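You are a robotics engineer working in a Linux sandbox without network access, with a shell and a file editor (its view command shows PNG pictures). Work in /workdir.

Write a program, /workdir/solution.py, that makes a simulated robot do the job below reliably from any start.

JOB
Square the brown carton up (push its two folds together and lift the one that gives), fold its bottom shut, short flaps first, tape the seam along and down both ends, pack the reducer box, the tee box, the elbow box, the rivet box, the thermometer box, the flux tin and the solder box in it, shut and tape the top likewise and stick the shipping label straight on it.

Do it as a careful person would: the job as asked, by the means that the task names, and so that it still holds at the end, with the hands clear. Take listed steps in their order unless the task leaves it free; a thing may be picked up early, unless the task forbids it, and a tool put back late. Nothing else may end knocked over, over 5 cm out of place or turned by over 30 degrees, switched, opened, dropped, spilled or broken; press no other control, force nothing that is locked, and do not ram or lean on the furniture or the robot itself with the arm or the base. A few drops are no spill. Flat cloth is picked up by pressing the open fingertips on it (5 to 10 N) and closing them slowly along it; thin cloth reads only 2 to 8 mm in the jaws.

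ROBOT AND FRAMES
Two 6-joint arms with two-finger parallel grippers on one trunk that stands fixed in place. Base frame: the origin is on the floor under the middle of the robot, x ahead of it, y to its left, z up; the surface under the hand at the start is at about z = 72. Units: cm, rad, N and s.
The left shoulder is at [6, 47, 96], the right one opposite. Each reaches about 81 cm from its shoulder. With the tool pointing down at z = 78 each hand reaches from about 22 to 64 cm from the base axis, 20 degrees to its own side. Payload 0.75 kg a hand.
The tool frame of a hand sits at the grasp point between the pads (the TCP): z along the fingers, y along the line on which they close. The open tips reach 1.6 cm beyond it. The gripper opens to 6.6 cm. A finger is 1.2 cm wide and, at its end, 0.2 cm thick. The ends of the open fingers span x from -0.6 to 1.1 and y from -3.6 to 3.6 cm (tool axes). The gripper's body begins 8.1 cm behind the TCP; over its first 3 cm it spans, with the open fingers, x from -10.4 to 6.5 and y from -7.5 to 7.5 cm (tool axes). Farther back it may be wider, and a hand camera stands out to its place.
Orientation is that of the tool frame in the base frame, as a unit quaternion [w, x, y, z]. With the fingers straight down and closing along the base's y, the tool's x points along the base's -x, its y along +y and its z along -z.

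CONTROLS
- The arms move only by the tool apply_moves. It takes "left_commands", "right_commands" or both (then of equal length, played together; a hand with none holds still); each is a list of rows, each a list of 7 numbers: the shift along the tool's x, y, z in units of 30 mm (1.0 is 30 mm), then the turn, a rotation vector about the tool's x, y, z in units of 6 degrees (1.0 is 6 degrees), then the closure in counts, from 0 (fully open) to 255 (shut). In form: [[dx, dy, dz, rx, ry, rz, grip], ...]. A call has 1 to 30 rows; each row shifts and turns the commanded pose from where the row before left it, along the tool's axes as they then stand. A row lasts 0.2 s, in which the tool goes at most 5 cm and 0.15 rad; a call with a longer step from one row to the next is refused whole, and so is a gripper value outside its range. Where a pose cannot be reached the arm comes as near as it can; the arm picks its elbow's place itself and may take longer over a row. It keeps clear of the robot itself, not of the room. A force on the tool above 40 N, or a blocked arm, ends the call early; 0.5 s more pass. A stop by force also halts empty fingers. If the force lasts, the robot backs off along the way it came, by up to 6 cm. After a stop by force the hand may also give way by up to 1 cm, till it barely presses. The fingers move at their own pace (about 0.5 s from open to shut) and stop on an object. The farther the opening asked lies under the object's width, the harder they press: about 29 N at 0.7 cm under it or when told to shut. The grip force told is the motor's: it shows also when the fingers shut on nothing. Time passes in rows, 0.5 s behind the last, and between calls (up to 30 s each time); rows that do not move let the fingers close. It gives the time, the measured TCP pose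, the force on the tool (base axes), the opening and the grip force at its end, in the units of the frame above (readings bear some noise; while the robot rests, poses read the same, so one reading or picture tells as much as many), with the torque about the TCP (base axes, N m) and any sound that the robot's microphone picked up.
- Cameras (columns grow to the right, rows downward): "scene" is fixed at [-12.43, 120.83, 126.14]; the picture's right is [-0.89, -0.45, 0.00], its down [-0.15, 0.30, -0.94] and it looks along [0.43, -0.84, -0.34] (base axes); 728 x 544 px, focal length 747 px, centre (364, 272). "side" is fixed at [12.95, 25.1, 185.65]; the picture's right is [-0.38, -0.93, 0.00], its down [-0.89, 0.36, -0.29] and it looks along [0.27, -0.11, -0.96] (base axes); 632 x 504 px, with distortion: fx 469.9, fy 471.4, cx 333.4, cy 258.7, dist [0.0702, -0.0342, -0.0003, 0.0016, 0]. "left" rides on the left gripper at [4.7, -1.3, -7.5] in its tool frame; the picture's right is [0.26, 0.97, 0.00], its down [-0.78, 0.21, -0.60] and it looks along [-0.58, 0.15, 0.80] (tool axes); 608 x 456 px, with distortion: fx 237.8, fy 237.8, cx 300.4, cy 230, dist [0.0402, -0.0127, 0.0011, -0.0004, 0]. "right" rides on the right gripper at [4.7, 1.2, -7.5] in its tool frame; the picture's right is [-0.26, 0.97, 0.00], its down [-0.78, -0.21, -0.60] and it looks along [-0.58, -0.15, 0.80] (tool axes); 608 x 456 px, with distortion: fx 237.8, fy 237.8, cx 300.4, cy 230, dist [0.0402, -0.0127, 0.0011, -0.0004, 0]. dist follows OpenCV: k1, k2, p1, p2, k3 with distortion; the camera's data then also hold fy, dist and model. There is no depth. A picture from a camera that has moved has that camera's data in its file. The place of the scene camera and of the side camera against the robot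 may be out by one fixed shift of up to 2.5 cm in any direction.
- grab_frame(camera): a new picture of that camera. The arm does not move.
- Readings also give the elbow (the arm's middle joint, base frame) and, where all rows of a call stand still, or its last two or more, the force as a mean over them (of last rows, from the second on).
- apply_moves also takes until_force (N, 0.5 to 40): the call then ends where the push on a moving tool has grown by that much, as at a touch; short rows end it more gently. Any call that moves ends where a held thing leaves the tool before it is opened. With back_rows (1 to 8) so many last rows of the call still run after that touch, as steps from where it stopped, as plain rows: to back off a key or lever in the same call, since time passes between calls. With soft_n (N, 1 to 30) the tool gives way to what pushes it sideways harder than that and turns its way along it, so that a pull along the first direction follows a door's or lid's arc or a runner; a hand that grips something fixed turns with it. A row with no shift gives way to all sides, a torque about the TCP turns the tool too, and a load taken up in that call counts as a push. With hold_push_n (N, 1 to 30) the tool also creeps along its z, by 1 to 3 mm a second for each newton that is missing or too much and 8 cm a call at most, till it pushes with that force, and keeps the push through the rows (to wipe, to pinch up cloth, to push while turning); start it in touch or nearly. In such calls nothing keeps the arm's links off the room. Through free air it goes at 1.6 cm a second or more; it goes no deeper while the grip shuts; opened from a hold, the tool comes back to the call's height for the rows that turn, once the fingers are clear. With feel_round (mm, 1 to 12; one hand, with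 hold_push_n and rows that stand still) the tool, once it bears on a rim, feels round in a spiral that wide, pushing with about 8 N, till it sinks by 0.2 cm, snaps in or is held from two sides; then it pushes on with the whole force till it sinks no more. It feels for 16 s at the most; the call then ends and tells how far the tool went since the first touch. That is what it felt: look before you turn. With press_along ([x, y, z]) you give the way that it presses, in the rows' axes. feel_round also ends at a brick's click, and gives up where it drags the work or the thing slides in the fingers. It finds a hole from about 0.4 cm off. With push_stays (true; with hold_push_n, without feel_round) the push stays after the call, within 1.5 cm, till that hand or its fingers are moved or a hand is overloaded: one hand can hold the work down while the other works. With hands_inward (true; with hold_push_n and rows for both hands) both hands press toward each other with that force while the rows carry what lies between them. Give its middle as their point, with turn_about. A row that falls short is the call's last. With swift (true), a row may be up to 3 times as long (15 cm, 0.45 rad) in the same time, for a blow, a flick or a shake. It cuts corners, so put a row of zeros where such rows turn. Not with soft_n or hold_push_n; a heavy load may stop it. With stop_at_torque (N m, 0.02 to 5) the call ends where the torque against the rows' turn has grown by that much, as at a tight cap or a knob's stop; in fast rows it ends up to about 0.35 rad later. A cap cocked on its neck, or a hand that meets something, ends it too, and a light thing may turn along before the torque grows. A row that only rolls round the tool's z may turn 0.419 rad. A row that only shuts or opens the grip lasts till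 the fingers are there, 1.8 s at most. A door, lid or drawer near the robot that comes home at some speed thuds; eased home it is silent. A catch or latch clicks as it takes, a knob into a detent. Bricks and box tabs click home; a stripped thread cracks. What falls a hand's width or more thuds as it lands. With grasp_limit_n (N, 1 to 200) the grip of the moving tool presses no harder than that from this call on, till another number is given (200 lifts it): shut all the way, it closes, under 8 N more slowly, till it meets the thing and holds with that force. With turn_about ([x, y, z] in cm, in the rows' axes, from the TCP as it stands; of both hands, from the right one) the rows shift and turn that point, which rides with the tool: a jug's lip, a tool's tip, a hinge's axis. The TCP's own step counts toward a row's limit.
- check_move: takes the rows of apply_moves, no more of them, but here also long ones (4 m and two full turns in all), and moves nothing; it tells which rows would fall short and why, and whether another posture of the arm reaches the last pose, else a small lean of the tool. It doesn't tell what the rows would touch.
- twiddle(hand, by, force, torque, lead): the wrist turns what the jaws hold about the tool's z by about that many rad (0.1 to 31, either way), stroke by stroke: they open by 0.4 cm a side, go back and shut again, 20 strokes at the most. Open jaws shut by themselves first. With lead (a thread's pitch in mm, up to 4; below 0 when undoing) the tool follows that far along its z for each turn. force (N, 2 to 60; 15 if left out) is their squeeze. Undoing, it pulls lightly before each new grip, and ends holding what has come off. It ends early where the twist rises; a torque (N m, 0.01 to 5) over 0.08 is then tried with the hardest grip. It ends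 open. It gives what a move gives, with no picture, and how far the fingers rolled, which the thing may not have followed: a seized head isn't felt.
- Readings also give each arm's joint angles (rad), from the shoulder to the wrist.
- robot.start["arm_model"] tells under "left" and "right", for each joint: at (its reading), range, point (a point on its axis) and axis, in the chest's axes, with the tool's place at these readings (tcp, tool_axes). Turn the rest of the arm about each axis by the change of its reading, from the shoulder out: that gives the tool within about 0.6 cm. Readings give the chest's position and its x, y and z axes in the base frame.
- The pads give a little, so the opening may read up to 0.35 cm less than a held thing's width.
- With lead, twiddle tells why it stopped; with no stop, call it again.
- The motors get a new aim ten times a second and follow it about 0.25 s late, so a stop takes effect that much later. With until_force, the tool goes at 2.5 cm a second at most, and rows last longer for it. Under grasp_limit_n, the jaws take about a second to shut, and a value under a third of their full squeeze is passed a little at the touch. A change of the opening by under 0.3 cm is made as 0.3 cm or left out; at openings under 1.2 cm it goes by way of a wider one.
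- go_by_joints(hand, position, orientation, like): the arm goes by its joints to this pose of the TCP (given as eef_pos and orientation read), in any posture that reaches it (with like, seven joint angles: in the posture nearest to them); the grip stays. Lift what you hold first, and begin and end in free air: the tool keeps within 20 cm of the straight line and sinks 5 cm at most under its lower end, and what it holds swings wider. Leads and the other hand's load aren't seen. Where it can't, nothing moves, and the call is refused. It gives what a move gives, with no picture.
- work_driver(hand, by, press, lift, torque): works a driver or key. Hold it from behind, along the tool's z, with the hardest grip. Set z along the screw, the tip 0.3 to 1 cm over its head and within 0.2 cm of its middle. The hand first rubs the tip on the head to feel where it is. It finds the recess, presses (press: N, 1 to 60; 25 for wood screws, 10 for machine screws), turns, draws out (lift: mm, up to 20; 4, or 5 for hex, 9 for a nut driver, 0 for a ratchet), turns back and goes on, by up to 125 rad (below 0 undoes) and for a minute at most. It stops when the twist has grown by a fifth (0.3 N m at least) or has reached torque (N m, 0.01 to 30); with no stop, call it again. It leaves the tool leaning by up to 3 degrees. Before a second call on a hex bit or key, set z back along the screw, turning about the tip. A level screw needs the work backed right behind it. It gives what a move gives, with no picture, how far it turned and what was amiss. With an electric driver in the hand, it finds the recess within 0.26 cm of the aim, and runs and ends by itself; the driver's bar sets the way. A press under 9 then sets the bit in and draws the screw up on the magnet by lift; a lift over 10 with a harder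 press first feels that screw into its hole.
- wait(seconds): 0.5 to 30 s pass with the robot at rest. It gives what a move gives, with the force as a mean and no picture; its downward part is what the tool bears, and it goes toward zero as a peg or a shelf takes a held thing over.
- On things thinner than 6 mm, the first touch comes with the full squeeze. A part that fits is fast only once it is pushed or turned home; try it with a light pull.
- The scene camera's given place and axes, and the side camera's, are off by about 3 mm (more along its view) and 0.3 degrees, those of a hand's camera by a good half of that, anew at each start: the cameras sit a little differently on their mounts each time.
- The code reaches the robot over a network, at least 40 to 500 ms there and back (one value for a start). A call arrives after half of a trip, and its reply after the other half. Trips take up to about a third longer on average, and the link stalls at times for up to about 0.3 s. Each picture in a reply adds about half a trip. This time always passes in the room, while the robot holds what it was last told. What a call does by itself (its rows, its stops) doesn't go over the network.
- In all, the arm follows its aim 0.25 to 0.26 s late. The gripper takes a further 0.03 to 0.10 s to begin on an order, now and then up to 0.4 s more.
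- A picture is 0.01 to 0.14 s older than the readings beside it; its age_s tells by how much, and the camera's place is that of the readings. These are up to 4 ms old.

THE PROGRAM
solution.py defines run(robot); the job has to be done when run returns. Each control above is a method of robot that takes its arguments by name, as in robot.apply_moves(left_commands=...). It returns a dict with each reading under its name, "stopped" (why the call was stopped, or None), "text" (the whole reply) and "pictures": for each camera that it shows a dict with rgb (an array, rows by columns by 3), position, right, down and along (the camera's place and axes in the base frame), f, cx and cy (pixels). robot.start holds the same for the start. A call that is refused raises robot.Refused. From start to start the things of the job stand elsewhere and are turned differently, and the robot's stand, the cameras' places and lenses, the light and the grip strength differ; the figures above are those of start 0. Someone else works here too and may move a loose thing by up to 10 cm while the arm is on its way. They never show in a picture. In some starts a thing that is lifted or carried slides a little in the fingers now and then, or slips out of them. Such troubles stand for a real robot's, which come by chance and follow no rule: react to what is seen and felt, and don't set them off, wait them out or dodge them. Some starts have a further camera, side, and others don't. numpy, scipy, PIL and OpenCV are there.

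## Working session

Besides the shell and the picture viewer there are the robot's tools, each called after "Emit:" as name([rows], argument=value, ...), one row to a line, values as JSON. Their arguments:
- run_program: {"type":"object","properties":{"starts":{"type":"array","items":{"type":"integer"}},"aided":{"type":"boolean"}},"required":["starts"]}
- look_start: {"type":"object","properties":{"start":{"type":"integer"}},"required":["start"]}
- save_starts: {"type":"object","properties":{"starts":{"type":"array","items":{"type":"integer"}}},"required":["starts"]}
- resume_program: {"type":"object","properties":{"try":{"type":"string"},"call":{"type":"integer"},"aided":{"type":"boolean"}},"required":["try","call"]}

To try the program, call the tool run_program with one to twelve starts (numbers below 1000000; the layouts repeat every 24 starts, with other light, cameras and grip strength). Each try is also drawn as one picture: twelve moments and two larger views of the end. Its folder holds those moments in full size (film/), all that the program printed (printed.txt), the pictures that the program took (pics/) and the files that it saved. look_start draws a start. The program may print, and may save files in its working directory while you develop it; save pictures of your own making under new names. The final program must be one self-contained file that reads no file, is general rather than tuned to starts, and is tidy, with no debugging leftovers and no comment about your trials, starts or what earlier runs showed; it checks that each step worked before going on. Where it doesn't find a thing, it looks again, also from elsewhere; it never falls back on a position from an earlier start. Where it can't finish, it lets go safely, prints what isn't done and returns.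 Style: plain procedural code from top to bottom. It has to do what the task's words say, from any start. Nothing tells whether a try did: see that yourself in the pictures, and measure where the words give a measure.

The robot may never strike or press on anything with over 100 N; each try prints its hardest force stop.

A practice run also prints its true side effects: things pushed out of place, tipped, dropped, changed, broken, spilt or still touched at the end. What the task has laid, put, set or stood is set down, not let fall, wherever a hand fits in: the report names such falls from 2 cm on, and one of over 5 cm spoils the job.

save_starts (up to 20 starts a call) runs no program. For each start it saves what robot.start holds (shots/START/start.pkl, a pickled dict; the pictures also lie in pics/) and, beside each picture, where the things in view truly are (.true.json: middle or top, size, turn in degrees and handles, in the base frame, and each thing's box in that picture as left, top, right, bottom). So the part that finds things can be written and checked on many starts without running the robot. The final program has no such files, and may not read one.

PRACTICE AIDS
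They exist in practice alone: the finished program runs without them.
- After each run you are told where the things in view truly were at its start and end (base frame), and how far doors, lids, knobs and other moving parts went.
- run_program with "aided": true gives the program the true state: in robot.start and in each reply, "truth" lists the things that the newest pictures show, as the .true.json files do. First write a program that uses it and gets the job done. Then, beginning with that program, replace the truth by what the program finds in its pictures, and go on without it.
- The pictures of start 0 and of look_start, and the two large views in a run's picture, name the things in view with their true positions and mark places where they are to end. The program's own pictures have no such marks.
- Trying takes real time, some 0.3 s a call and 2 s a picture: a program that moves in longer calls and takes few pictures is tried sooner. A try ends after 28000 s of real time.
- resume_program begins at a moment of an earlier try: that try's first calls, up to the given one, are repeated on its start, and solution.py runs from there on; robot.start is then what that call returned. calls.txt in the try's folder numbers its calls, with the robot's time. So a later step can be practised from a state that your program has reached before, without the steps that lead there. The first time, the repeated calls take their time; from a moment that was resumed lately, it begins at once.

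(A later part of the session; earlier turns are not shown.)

```bash
cd /workdir; cat dev/e40.py; cat dev/cal1.py dev/vis0.py; for f in e5 e10 e9 e17 e18; do echo "## $f"; cat dev/$f.py; done
```

```text
LOOKS=[((38,-14,106),(42,-14),0),((28,-32,102),(44,-18),20),((48,-22,99),(43,-8),60),((33,-16,97),(45,-30),-55),((50,-38,104),(43,-20),-90),((42,-44,100),(46,-40),10)]
def lookpose(h,p,aim,turn):
    s=1 if h=='right' else -1; p=A(*p)*A(1,s,1); z=unit(A(aim[0],aim[1]*s,72)-p-7.5*Z)
    return p,frame(z,rot('z',turn*s)@A(0,1,0))@rot('y',12)
def run(robot):
    init(robot); out=[]
    def shot(c):
        g=robot.grab_frame(camera=c); out.append((c,g['pictures'][c],{k:v for k,v in g.items() if k not in('pictures',)}))
    for i,l in enumerate(LOOKS):
        W={h:lookpose(h,*l) for h in SH}
        q={h:ik(h,*W[h]) for h in SH}; note('   plan',q['right'])
        go('look',joint=q,step=4.5,ang=0.14,**W)
        for h in SH: shot(h)
        if i in(0,5): shot('side')
    shot('scene')
    pickle.dump(out,open('survey.pkl','wb'))
exec(open('dev/lib1.py').read()); exec(open('dev/vis0.py').read())
from scipy.optimize import least_squares
from scipy.ndimage import map_coordinates
import sys
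def samp(img,uv): return cv2.remap(img,uv[...,0].astype(np.float32).reshape(-1,uv.shape[-2]),uv[...,1].astype(np.float32).reshape(-1,uv.shape[-2]),cv2.INTER_LINEAR,borderValue=float('nan')).reshape(uv.shape[:-1])
def model(T,campos):
    P=[];N=[]
    def edge(a,b,n):
        for s in np.linspace(0.04,0.96,int(np.linalg.norm(b-a)/0.8)): P.append(a+(b-a)*s); N.append(n)
    t=T['brown carton']; ex=rot('z',t['yaw'])@A(1,0,0); ey=np.cross(Z,ex); C=A(*t['centre']); C[2]=0
    for s in(1,-1):
        edge(C-11*ex+s*13.5*ey+72.6*Z,C+4*ex+s*13.5*ey+73.0*Z,s*ey); edge(C+6*ex+s*13.5*ey+73.0*Z,C+28*ex+s*13.5*ey+73*Z,s*ey)
    edge(C-12*ex-4.5*ey+72.5*Z,C-12*ex+4.5*ey+72.5*Z,-ex); edge(C+29*ex-4.5*ey+73*Z,C+29*ex+4.5*ey+73*Z,ex)
    for n in('tape board','order board'):
        Q=rect(T[n]['centre'],T[n]['size'],T[n]['yaw'],73.2)
        for a,b in zip(Q,np.roll(Q,-1,0)):
            nn=unit(np.cross(b-a,Z)); dz=-1.2*Z if (campos-a)@nn>0 else 0*Z
            edge(a+dz,b+dz,nn)
    return np.array(P),np.array(N)
def fit(c,T):
    R0,t0=camRt(c); P,N=model(T,t0)
    ok=((P-t0)@R0)[:,2]>0.5*np.linalg.norm(P-t0,axis=1); P=P[ok];N=N[ok]
    def feat(s):
        g=cv2.GaussianBlur(c['rgb'].astype(np.float32),(0,0),s); f=np.log(g+4)
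        y=f[...,1]-0.6*f[...,0]-0.4*f[...,2]; y[cv2.erode(c['rgb'].max(2),np.ones((3,3)))<55]=np.nan; return y
    def normals(Rt):
        uv=project(c,P,Rt); d=project(c,P+np.cross(Z,N)*0.1,Rt)-uv; n=np.stack([d[:,1],-d[:,0]],1); n/=np.linalg.norm(n,axis=1)[:,None]
        return uv,n*np.sign(((project(c,P+N*0.1,Rt)-uv)*n).sum(1))[:,None]
    y=feat(2); uv,n=normals((R0,t0)); best=(-1,)
    g=np.radians(np.arange(-8,8.1,1))
    for a in g:
      for b in g:
        for d in g[::1]:
            R=R0@rv(A(a,b,d)); u=project(c,P[::2],(R,t0))[None]
            s=np.nansum(np.clip(samp(y,u-5*n[::2])-samp(y,u+5*n[::2]),-.05,.05))
            if s>best[0]: best=(s,A(a,b,d))
    x=np.r_[best[1],0,0,0]; y=feat(1.0)
    Rt=lambda x:(R0@rv(x[:3]),t0+x[3:])
    for w in(10,8,6,5,4):
        uv,n=normals(Rt(x)); o=np.arange(-w-3,w+3.1,0.5)
        pr=samp(y,uv[:,None]+o[None,:,None]*n[:,None]); k=np.r_[np.ones(6),0,-np.ones(6)]/6
        rs=np.lib.stride_tricks.sliding_window_view(pr,13,1)@k; good=np.isfinite(rs).all(1); rs=np.nan_to_num(rs)
        j=rs.argmax(1); good&=(rs.max(1)>0.025)&(j>0)&(j<rs.shape[1]-1); tg=uv+o[j+6][:,None]*n
        f=lambda x:np.r_[((project(c,P[good],Rt(x))-tg[good])*n[good]).sum(1),x[3:]/2]
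        x=least_squares(f,x,loss='soft_l1',f_scale=0.7).x
    return Rt(x),P[good],tg[good],n[good]

def feats(c):
    g=cv2.cvtColor(c['rgb'],cv2.COLOR_RGB2GRAY)
    kp,de=cv2.SIFT_create(contrastThreshold=0.02).detectAndCompute(cv2.resize(g,None,fx=1.5,fy=1.5,interpolation=cv2.INTER_CUBIC),None)
    uv=(np.array([k.pt for k in kp])+0.5)/1.5-0.5
    return uv,de
def run(d,h):
    L=pickle.load(open(d+'/keep.pkl','rb')); T={}
    for e in L: T.update(e['T'])
    V=[]
    for e in L:
        if h in e['pics']:
            c=e['pics'][h]; q=q6(e['r'],h)
            if V and np.abs(V[-1]['q']-q).max()<0.05: continue
            Rt,P,tg,n=fit(c,T); p,Rh=fk(h,q); R0,t0=camRt(c)
            uv,de=feats(c); V.append(dict(c=c,q=q,P=P,tg=tg,n=n,Rc=Rh.T@R0,tc=Rh.T@(t0-p),uv=uv,de=de,ray=rays(c,uv,(np.eye(3),0)),Rt=Rt))
    M=[]; bf=cv2.BFMatcher()
    for i in range(len(V)):
        for j in range(i):
            m=np.array([(a.queryIdx,a.trainIdx) for a,b in bf.knnMatch(V[i]['de'],V[j]['de'],k=2) if a.distance<0.7*b.distance])
            if len(m)<8: continue
            m=m[np.linalg.norm(V[i]['uv'][m[:,0]]-V[j]['uv'][m[:,1]],axis=1)>4]
            if len(m)>8 and np.linalg.norm(V[i]['Rt'][1]-V[j]['Rt'][1])>3: M.append((i,j,V[i]['ray'][m[:,0]],V[j]['ray'][m[:,1]]))
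    def cams(x):
        out=[]
        for k,v in enumerate(V):
            q=v['q']; p,R,e,w=fk(h,q,True); ax=Rz((1 if h=='right' else -1)*q[0])[:,0]
            lev=A(0,((e+w)/2-SH[h])@ax/30,(w-e)@ax/30,0,R[:,2]@ax,0)
            dq=x[:6]+lev*A(0,x[6],x[7],0,x[8],0)+x[15+6*k:21+6*k]
            p,R=fk(h,q+dq); out.append((R@v['Rc']@rv(x[9:12]),p+R@(v['tc']+x[12:15]),p,R))
        return out
    def res(x,sg):
        C=cams(x); r=[]
        for v,(R,t,_,_) in zip(V,C): r.append(((project(v['c'],v['P'],(R,t))-v['tg'])*v['n']).sum(1)*0.6)
        for i,j,a,b in M:
            a=a@C[i][0].T; b=b@C[j][0].T; t=C[j][1]-C[i][1]; na=np.cross(t,a); nb=np.cross(t,b)
            r.append(238*(na*b).sum(1)/np.sqrt((na**2).sum(1)+(nb**2).sum(1)))
        r=np.concatenate(r); r=np.sign(r)*np.sqrt(np.log1p((r/sg)**2))*sg
        return np.r_[r,x[:9]/0.1,x[9:12]/0.003,x[12:15]/0.15,x[15:]/S.bl]
    x=np.zeros(15+6*len(V))
    for sg,S.bl in((10,0.0005),(3,0.0005),(1,0.0005),(1,0.004)):
        x=least_squares(res,x,args=(sg,),x_scale=np.r_[[0.01]*12,[0.3]*3,[0.01]*6*len(V)],max_nfev=12).x
        if sg==1: print(d,h,'off',np.degrees(x[:6]),'sag',np.degrees(x[6:9]),'he',np.degrees(x[9:12]),x[12:15],'med',np.median(np.abs(res(x,100))).round(2),len(res(x,1)))
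    for k,(v,(R,t,p,Rh)) in enumerate(zip(V,cams(x))):
        p0,R0=fk(h,v['q']); print('  ',v['q'].round(1),np.degrees(x[15+6*k:21+6*k]).round(1),'rot',np.degrees(logR(R0.T@Rh)).round(1),'tcp',(p-p0).round(1))
for d in sys.argv[1:]:
    for h in SH: run(d,h)
def camRt(c): return np.column_stack([c['right'],c['down'],c['along']]).astype(float),np.array(c['position'],float)
def project(c,P,Rt=None):
    R,t=Rt or camRt(c)
    X=(np.asarray(P,float)-t)@R; z=np.maximum(X[...,2],1e-3); x=X[...,0]/z; y=X[...,1]/z
    k=c.get('dist',[0]*5); r2=np.minimum(x*x+y*y,3.5); g=1+k[0]*r2+k[1]*r2**2+k[4]*r2**3
    xd=x*g+2*k[2]*x*y+k[3]*(r2+2*x*x); yd=y*g+k[2]*(r2+2*y*y)+2*k[3]*x*y
    return np.stack([c['f']*xd+c['cx'],c.get('fy',c['f'])*yd+c['cy']],-1)
def rays(c,uv,Rt=None):
    R,t=Rt or camRt(c)
    K=np.array([[c['f'],0,c['cx']],[0,c.get('fy',c['f']),c['cy']],[0,0,1.]])
    n=cv2.undistortPoints(np.asarray(uv,float).reshape(-1,1,2),K,np.array(c.get('dist',[0]*5),float)).reshape(-1,2)
    return np.column_stack([n,np.ones(len(n))])@R.T
def onplane(c,uv,z,Rt=None):
    R,t=Rt or camRt(c); d=rays(c,uv,Rt); return t+d*((z-t[2])/d[:,2:3])
def ortho(c,z,x0,x1,y0,y1,res,Rt=None,img=None):
    X,Y=np.meshgrid(np.arange(x1,x0,-res),np.arange(y1,y0,-res),indexing='ij')
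    uv=project(c,np.stack([X,Y,np.full_like(X,z)],-1),Rt).astype(np.float32)
    return cv2.remap(c['rgb'] if img is None else img,uv[...,0],uv[...,1],cv2.INTER_LINEAR)
def drawpoly(im,c,P,col=(255,0,255),Rt=None,close=True,s=1):
    P=np.array(P,float); Q=np.vstack([P,P[:1]]) if close else P
    pts=np.vstack([np.linspace(a,b,25) for a,b in zip(Q[:-1],Q[1:])])
    R,t=Rt or camRt(c); ok=((pts-t)@R)[:,2]>1
    uv=(project(c,pts,Rt)+0.5)*s-0.5
    for i in range(len(uv)-1):
        if ok[i] and ok[i+1] and np.abs(uv[i:i+2]).max()<3000: cv2.line(im,tuple(np.int32(uv[i]*16)),tuple(np.int32(uv[i+1]*16)),col,1,cv2.LINE_AA,4)
def rect(c,size,yaw,z):
    return np.array([A(c[0],c[1],z)+rot('z',yaw)@A(a*size[0]/2,b*size[1]/2,0) for a,b in((1,1),(-1,1),(-1,-1),(1,-1))])
def mont(ims,cols,w=None,path='/tmp/m.png'):
    w=w or ims[0].shape[1]; h=int(w*ims[0].shape[0]/ims[0].shape[1])
    W=np.zeros((h*((len(ims)+cols-1)//cols),w*cols,3),np.uint8)
    for i,im in enumerate(ims):
        if im.ndim==2: im=np.dstack([im]*3)
        W[(i//cols)*h:(i//cols+1)*h,(i%cols)*w:(i%cols+1)*w]=cv2.resize(im,(w,h),interpolation=cv2.INTER_AREA if w<im.shape[1] else cv2.INTER_CUBIC)
    cv2.imwrite(path,W[...,::-1])
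## e5
def cart():
    c=S.T['brown carton']; C=A(*c['centre']); C[2]=72; ex=rot('z',c['yaw'])@A(1,0,0)
    return C,ex,np.cross(Z,ex),c['yaw']
def at(p,R,g=None,f=(0,0,0)): return (tip(p,R),R,g,f)
def edge(p,R,g=None,f=(0,0,0)): return (np.array(p,float)-R@A(-0.6,0,1.6),R,g,f)
def run(robot):
    init(robot,8); snap('side'); obstacles()
    C,ex,ey,yaw=cart()
    RL=hand(-40,10); RR=hand(40,10)
    pl=C-7*ex; pr=C+24*ex
    go('above',joint=True,free=True,left=at(pl+11*Z,RL,255),right=at(pr+11*Z,RR,255))
    go('low',free=True,left=at(pl+2.5*Z,RL),right=at(pr+2.5*Z,RR))
    d=A(-6.5,0,0)
    go('drag',step=1,left=[at(pl+0.3*Z,RL),at(pl+d+0.3*Z,RL),at(pl+d+5*Z,RL)],right=[at(pr+0.6*Z,RR),at(pr+d+0.6*Z,RR),at(pr+d+5*Z,RR)])
    snap('scene'); state(); obstacles(); ck('dragged')
    C,ex,ey,yaw=cart()
    Lf=C-12*ex+0.5*ey; Rf=C+29*ex-1.5*ey
    def HL(t): return hand(yaw,t)
    def HR(t): return hand(yaw+180,t)
    RL=HL(22); RR=HR(8); zl=0.45; zr=0.6
    go('above',joint=True,free=True,left=edge(Lf-0.7*ex+6*Z,RL,255),right=edge(Rf+0.7*ex+8*Z,RR,gcount(2.5)))
    go('low',free=True,left=edge(Lf-0.7*ex+2*Z,RL),right=edge(Rf+0.7*ex+2*Z,RR)); settle('left','right')
    go('down',step=0.6,left=edge(Lf-0.7*ex+(zl-0.2)*Z,RL),right=edge(Rf+0.7*ex+zr*Z,RR))
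    Rf=Rf+0.15*ex
    go('in',step=0.5,left=edge(Lf+zl*Z,RL),right=edge(Rf+zr*Z,RR))
    for th,F in ((2,10),(2,20),(6,22),(12,20),(20,12),(35,6),(50,4),(65,3),(80,3),(90,3)):
        t=np.radians(th); sh=min(7,17*(1-np.cos(t))*0.9)
        RL=HL(np.interp(th,[35,80],[22,44])); RR=HR(np.interp(th,[20,90],[8,45]))
        go(f'th{th}',step=0.6,left=edge(Lf+sh*ex+np.interp(th,[35,80],[zl,1.5])*Z,RL,None,F*ex),right=edge(Rf+(sh-17*(1-np.cos(t)))*ex+(zr-0.6+17*np.sin(t))*Z,RR,None,-F*ex))
        if F!=10: snap('scene'); state()
    ck('square')
    dump()
## e10
def run(robot):
    again(robot,8,41)
    C,ex,ey,yaw=cart()
    p,R=S.cmd['right']; RR=hand(yaw+150,20)
    go('off',step=1.5,right=[(p+1*ex+3*Z,R),at(C+2*ex+21*Z,RR,gcount(4))]); snap('scene'); state()
    C,ex,ey,yaw=cart(); w=np.radians(S.T['left wall']['now']); sh=17*np.cos(w)
    go('press',step=0.6,right=[at(C+sh*ex+(0.75+17*np.sin(w))*Z,RR),at(C+sh*ex+(0.75+17*np.sin(w))*Z,RR,None,-4*Z),at(C+17.8*Z,RR,None,-10*Z-3*ex)]); snap('scene'); state()
    ck('pinned')
    C,ex,ey,yaw=cart()
    H=C-12.35*ex-4.7*ey+10*Z
    def P(a,r): a=np.radians(a); return H+r*(-ey*np.cos(a)+ex*np.sin(a))
    def L(b): return at(P(b,6),hand(yaw+10+b*0.55,75))
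    go('to',step=1,left=L(50))
    for a in (80,100,125):
        go(f'fold{a}',step=1,left=[L(b) for b in range(50,a+1,10)]+[L(a)]); snap('scene'); state()
        go('back',step=1,left=[L(b) for b in range(a-10,19,-10)]); snap('scene'); state()
    ck('folded')
    robot.wait(seconds=20); S.n+=1; snap('scene'); state()
    go('out',step=1.5,left=[at(P(30,11),hand(yaw+60,75)),at(C-6*ex-12*ey+10*Z,hand(yaw+60,75)),at(C+9*ex-10.7*ey+10*Z,hand(yaw+60,75))]); snap('scene'); state()
    go('outward',step=1,left=at(C+15.5*ex-9.7*ey+10*Z,hand(yaw+60,75))); snap('scene'); state()
    go('back',step=1,left=at(C+9*ex-10.7*ey+10*Z,hand(yaw+60,75))); snap('scene'); state()
    p,R=meas('right')
    go('release',step=1,right=(p+3*Z,R)); snap('scene'); state()
## e9
def run(robot):
    again(robot,8,69)
    O,B=boxpose(); ex,ey,n=B.T; note(O,B.ravel())
    RLb=B.T@wallhand(ex,unit(ey-n)); RRb=B.T@wallhand(-ex,unit(ey-n)); g=gcount(3)
    def L(O,B,out=0,f=0): return edge(O+B@A(-12.35-out,-2,-1),B@RLb,g,f*B[:,0])
    def R_(O,B,out=0,f=0): return edge(O+B@A(12.35+out,-2,1),B@RRb,g,-f*B[:,0])
    B1=rot('z',-90); O1=A(40,-4,82)
    path=[(O+1*Z,B),(O1,B1)]
    for th in (15,30,45,60,75,90):
        t=np.radians(th); path.append((A(40,-4,72+13.55*np.sin(t)+8.85*np.cos(t)+1),B1@rot('x',-th)))
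    B2=B1@rot('x',-90)
    path+=[(A(40,-4,86),B2),(A(40,-4,85.55),B2)]
    q=plan(left=[L(O+6*Z,B,3),L(O,B)]+[L(*p) for p in path],right=[R_(O+6*Z,B,4),R_(O,B)]+[R_(*p) for p in path])
    go('back',left=(S.cmd['left'][0]+A(-3,3,0),))
    go('up',left=[(S.cmd['left'][0]+A(-2,8,2),),(S.cmd['left'][0]+A(-2,12,14),)],right=(S.cmd['right'][0]+A(0,-14,4),))
    go('above',joint=q,free=True,left=L(O+8*Z,B,3),right=R_(O+8*Z,B,3))
    go('low',free=True,left=L(O,B,2),right=R_(O,B,2))
    ck('beside')
    go('in',step=0.7,left=[L(O,B,0.5),L(O,B,0,10)],right=[R_(O,B,0.5),R_(O,B,0,10)]); snap('scene'); state()
    for i,j in ((0,2),(2,5),(5,8),(8,10)):
        go('carry',step=2,ang=0.1,left=[L(*p,0,10) for p in path[i:j]],right=[R_(*p,0,10) for p in path[i:j]]); snap('scene'); state()
    ck('stood')
    go('out',step=1,left=L(*path[-1],3),right=R_(*path[-1],3)); snap('scene','side'); state()
    ck('free')
## e17
def run(robot):
    again(robot,8,87)
    b=seen(); b2=Box((41,3,b.O[2]),137); note(b.O,b.az); S.P=b.pts(57)
    q=plan(left=[anchor(b,9),anchor(b,0),takeover(b,45),takeover(b,90)],right=[back(shortflap(b,-1,-10,7,d=1),4),shortflap(b,-1,112),fork(b,60,5,6.6),fork(b,92,52,3)])
    go('up',left=(S.cmd['left'][0]+A(0,4,12),),right=(S.cmd['right'][0]+A(0,-8,12),))
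    go('above',joint=q,free=True,left=anchor(b,8,0.8),right=back(shortflap(b,-1,-10,7,d=1),4))
    go('low',free=True,step=2,left=anchor(b,5,0.8),right=shortflap(b,-1,-10,7,d=1)); S.P=b.pts(90,0)
    go('near',step=1,left=[anchor(b,2,0.6,2),anchor(b,-0.3,0.4,5),anchor(b,-0.3,0,5)]); S.P=b.pts(90,90)
    for arc in(((0,6.5),(20,6.9)),((40,7),),((60,6.6),),((80,6),(100,5.5),(118,5.2))):
        go('far',step=1,right=[shortflap(b,-1,a,r) for a,r in arc]); snap('side'); state()
    need(now('right bottom flap')>95,'far flap')
    b=b if DRY else seen(); note(b.O,b.az)
    go('over',step=2.5,right=[shortflap(b,-1,85,5.5,rest=62),shortflap(b,-1,58,5.5,d=0.5),fork(b,60,0,6.6,d=8.5,y=8),fork(b,90,0,6.6,d=10.5)])
    go('low',step=2.5,free=True,right=fork(b,55,5,6.6,d=1.5))
    go('press',step=1,right=[fork(b,a,np.interp(a,[55,90],[5,12]),6.6,rest=62) for a in(62,78,94)]); snap('side'); state()
    go('fork',step=0.5,ang=0.07,right=fork(b,94,32,5)); snap('side'); state()
    go('fork',step=0.5,ang=0.07,right=fork(b,94,50,2.8)); snap('side'); state()
    ck('first'); S.P=b.pts(90,90,47)
    need(now('back bottom flap')>38,'fork')
    go('over',step=2,free=True,left=[anchor(b,2,0.8),anchor(b,10,0.8),takeover(b,47,d=3),takeover(b,47,d=0.8)]); go('take',step=0.6,left=takeover(b,53)); snap('side'); state()
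    w=fork(b,90,43,5,d=1.3,y=4.6)
    go('out',step=1,right=[fork(b,90,47,4.5,d=0.3),w]); go('out',step=2,right=[(w[0]-9*b.X,),(w[0]-12*b.X+10*Z,)]); snap('side'); state()
    ck('taken'); S.P=b.pts(90,90,90)
    go('back',step=0.8,left=[takeover(b,a) for a in(65,78,91)]); snap('side'); state()
    need(now('back bottom flap')>75,'take')
    if not DRY: b=seen()
    mid=[Box(b.O+(b2.O-b.O)*s,b.az+(b2.az-b.az)*s) for s in np.linspace(0,1,5)]
    go('above',joint=True,free=True,right=pinch(b,11,4)); go('low',free=True,right=pinch(b,3,4)); go('pinch',n=3,hold=2,right=pinch(b,3,0))
    go('off',step=1.5,left=[takeover(b,70,d=0.2),takeover(b,50,d=0.2),takeover(b,40,d=3)]); S.P=b2.pts(85,85,46)
    q=plan(left=[back(backflap(b2,40,6.7,d=2),5),backflap(b2,90,6.7)])
    go('above',joint=q,free=True,left=back(backflap(b2,40,6.7,d=2),5))
    go('yaw',step=1.5,ang=0.09,right=[pinch(m,3.2,0) for m in mid[1:]]); go('set',n=2,right=pinch(b2,3,0,3)); snap('side'); state()
    ck('yawed')
    b=b2 if DRY else seen(); S.P=b.pts(90,90,90)
    go('low',free=True,left=backflap(b,40,6.7,d=1))
    go('back',step=0.8,left=[backflap(b,50,6.7),backflap(b,70,6.7),backflap(b,90,6.7,f=6)]); snap('side'); state()
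    need(now('back bottom flap')>75,'again')
    go('open',n=2,hold=1,right=pinch(b2,3,4)); go('up',right=pinch(b2,11,4))
    go('above',joint=True,free=True,right=back(frontflap(b,-10,d=1),4)); go('low',free=True,right=frontflap(b,-10,d=1)); S.P=b.pts(90,90,90,90)
    go('front',step=1,right=[frontflap(b,a) for a in(0,20,40,60,75)]+[frontflap(b,90,f=5)]); snap('side'); state()
    ck('both')
    go('shift',step=1,left=[backflap(b,90,6.7,0.9),backflap(b,90,10.4,0.9),backflap(b,90,10.4,f=12)]); snap('side'); state()
    go('off',right=back(frontflap(b,90,d=1),12)); snap('side','scene'); state()
    ck('held')
## e18
def run(robot):
    again(robot,8,102)
    b=seen(); b2=Box((41,3,b.O[2]),137); note(b.O,b.az); S.P=b.pts(90,90)
    if DRY: S.cmd['left']=anchor(b,-0.3)[:2]; S.q['left']=ik('left',*S.cmd['left']); S.cmd['right']=shortflap(b,-1,118)[:2]; S.q['right']=ik('right',*S.cmd['right'])
    S.grip['left']=0
    go('over',step=2.5,right=[shortflap(b,-1,85,5.5,rest=62),shortflap(b,-1,58,5.5,d=0.5),shortflap(b,-1,58,5.5,d=4),at(b.p(-7,3,10.5),hand(b.az,15),gcount(4)),hinge(b,0,10.5,4,0.5)])
    go('low',step=2.5,free=True,right=hinge(b,0,4,4,0.5)); settle('right')
    go('press',step=1,right=hinge(b,0,-0.2,2.5,0.5,4)); snap('side'); state()
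    go('pinch',n=3,hold=2,right=hinge(b,0,-0.2,0,f=4)); snap('side'); state()
    S.P=b.pts(90,90,90); go('fold',step=0.5,ang=0.08,right=[hinge(b,a,-0.2,0,f=3) for a in(20,40,51)]); snap('side'); state()
    ck('first'); S.P=b.pts(90,90,54)
    need(now('back bottom flap')>38,'fork')
    go('over',step=2,free=True,left=[anchor(b,2,0.8),anchor(b,9,0.8),takeover(b,46,d=3),takeover(b,46,d=0.8)]); go('take',step=0.6,left=takeover(b,53)); snap('side'); state()
    go('open',n=2,hold=1,right=hinge(b,50,0.3,1.4)); w=hinge(b,50,4.5,1.4,x=-17)
    go('out',step=1.5,right=[hinge(b,50,3,1.4,x=-8),hinge(b,50,4.2,1.4,x=-11),w,(w[0]+8*Z-2*b.X,)]); snap('side'); state()
    ck('taken'); S.P=b.pts(90,90,90)
    go('back',step=0.8,left=[takeover(b,a) for a in(65,78,93)]); snap('side'); state()
    need(now('back bottom flap')>75,'take')
    if not DRY: b=seen()
    mid=[Box(b.O+(b2.O-b.O)*s,b.az+(b2.az-b.az)*s) for s in np.linspace(0,1,5)]
    go('above',joint=True,free=True,right=pinch(b,11,4)); go('low',free=True,right=pinch(b,3,4)); go('pinch',n=3,hold=2,right=pinch(b,3,0))
    go('off',step=1.5,left=[takeover(b,70,d=0.2),takeover(b,50,d=0.2),takeover(b,40,d=3)]); S.P=b2.pts(85,85,46)
    go('away',left=(S.cmd['left'][0]+A(0,14,4),)); snap('side'); state()
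    go('yaw',step=1.5,ang=0.09,right=[pinch(m,3.2,0) for m in mid[1:]]); go('set',n=2,right=pinch(b2,3,0,3)); snap('side'); state()
    ck('yawed')
    b=b2 if DRY else seen(); S.P=b.pts(90,90,90)
    q=plan(left=[sideanchor(b,8.5,0.8),sideanchor(b,0)]); go('above',joint=q,free=True,left=sideanchor(b,8.5,0.8))
    go('back',step=1,left=[sideanchor(b,5,0.8,2),sideanchor(b,0.2,0.5,8),sideanchor(b,0.1,0,8)]); snap('side'); state()
    need(now('back bottom flap')>75,'again')
    go('open',n=2,hold=1,right=pinch(b2,3,4)); go('up',right=pinch(b2,11,4))
    go('above',joint=True,free=True,right=back(frontflap(b,-10,d=1),4)); go('low',free=True,right=frontflap(b,-10,d=1)); S.P=b.pts(90,90,90,90)
    go('front',step=1,right=[frontflap(b,a) for a in(0,20,40,60,75)]+[frontflap(b,92,f=3)]); snap('side'); state()
    ck('both')
    go('off',step=2,right=[frontflap(b,60,d=0.3),frontflap(b,40,d=2),back(frontflap(b,30,d=4),12)],left=[sideanchor(b,3,0.8),sideanchor(b,8,0.8),(sideanchor(b,8,0.8)[0]+A(-5,12,3),)]); snap('side','scene'); state()
    ck('loose')
```

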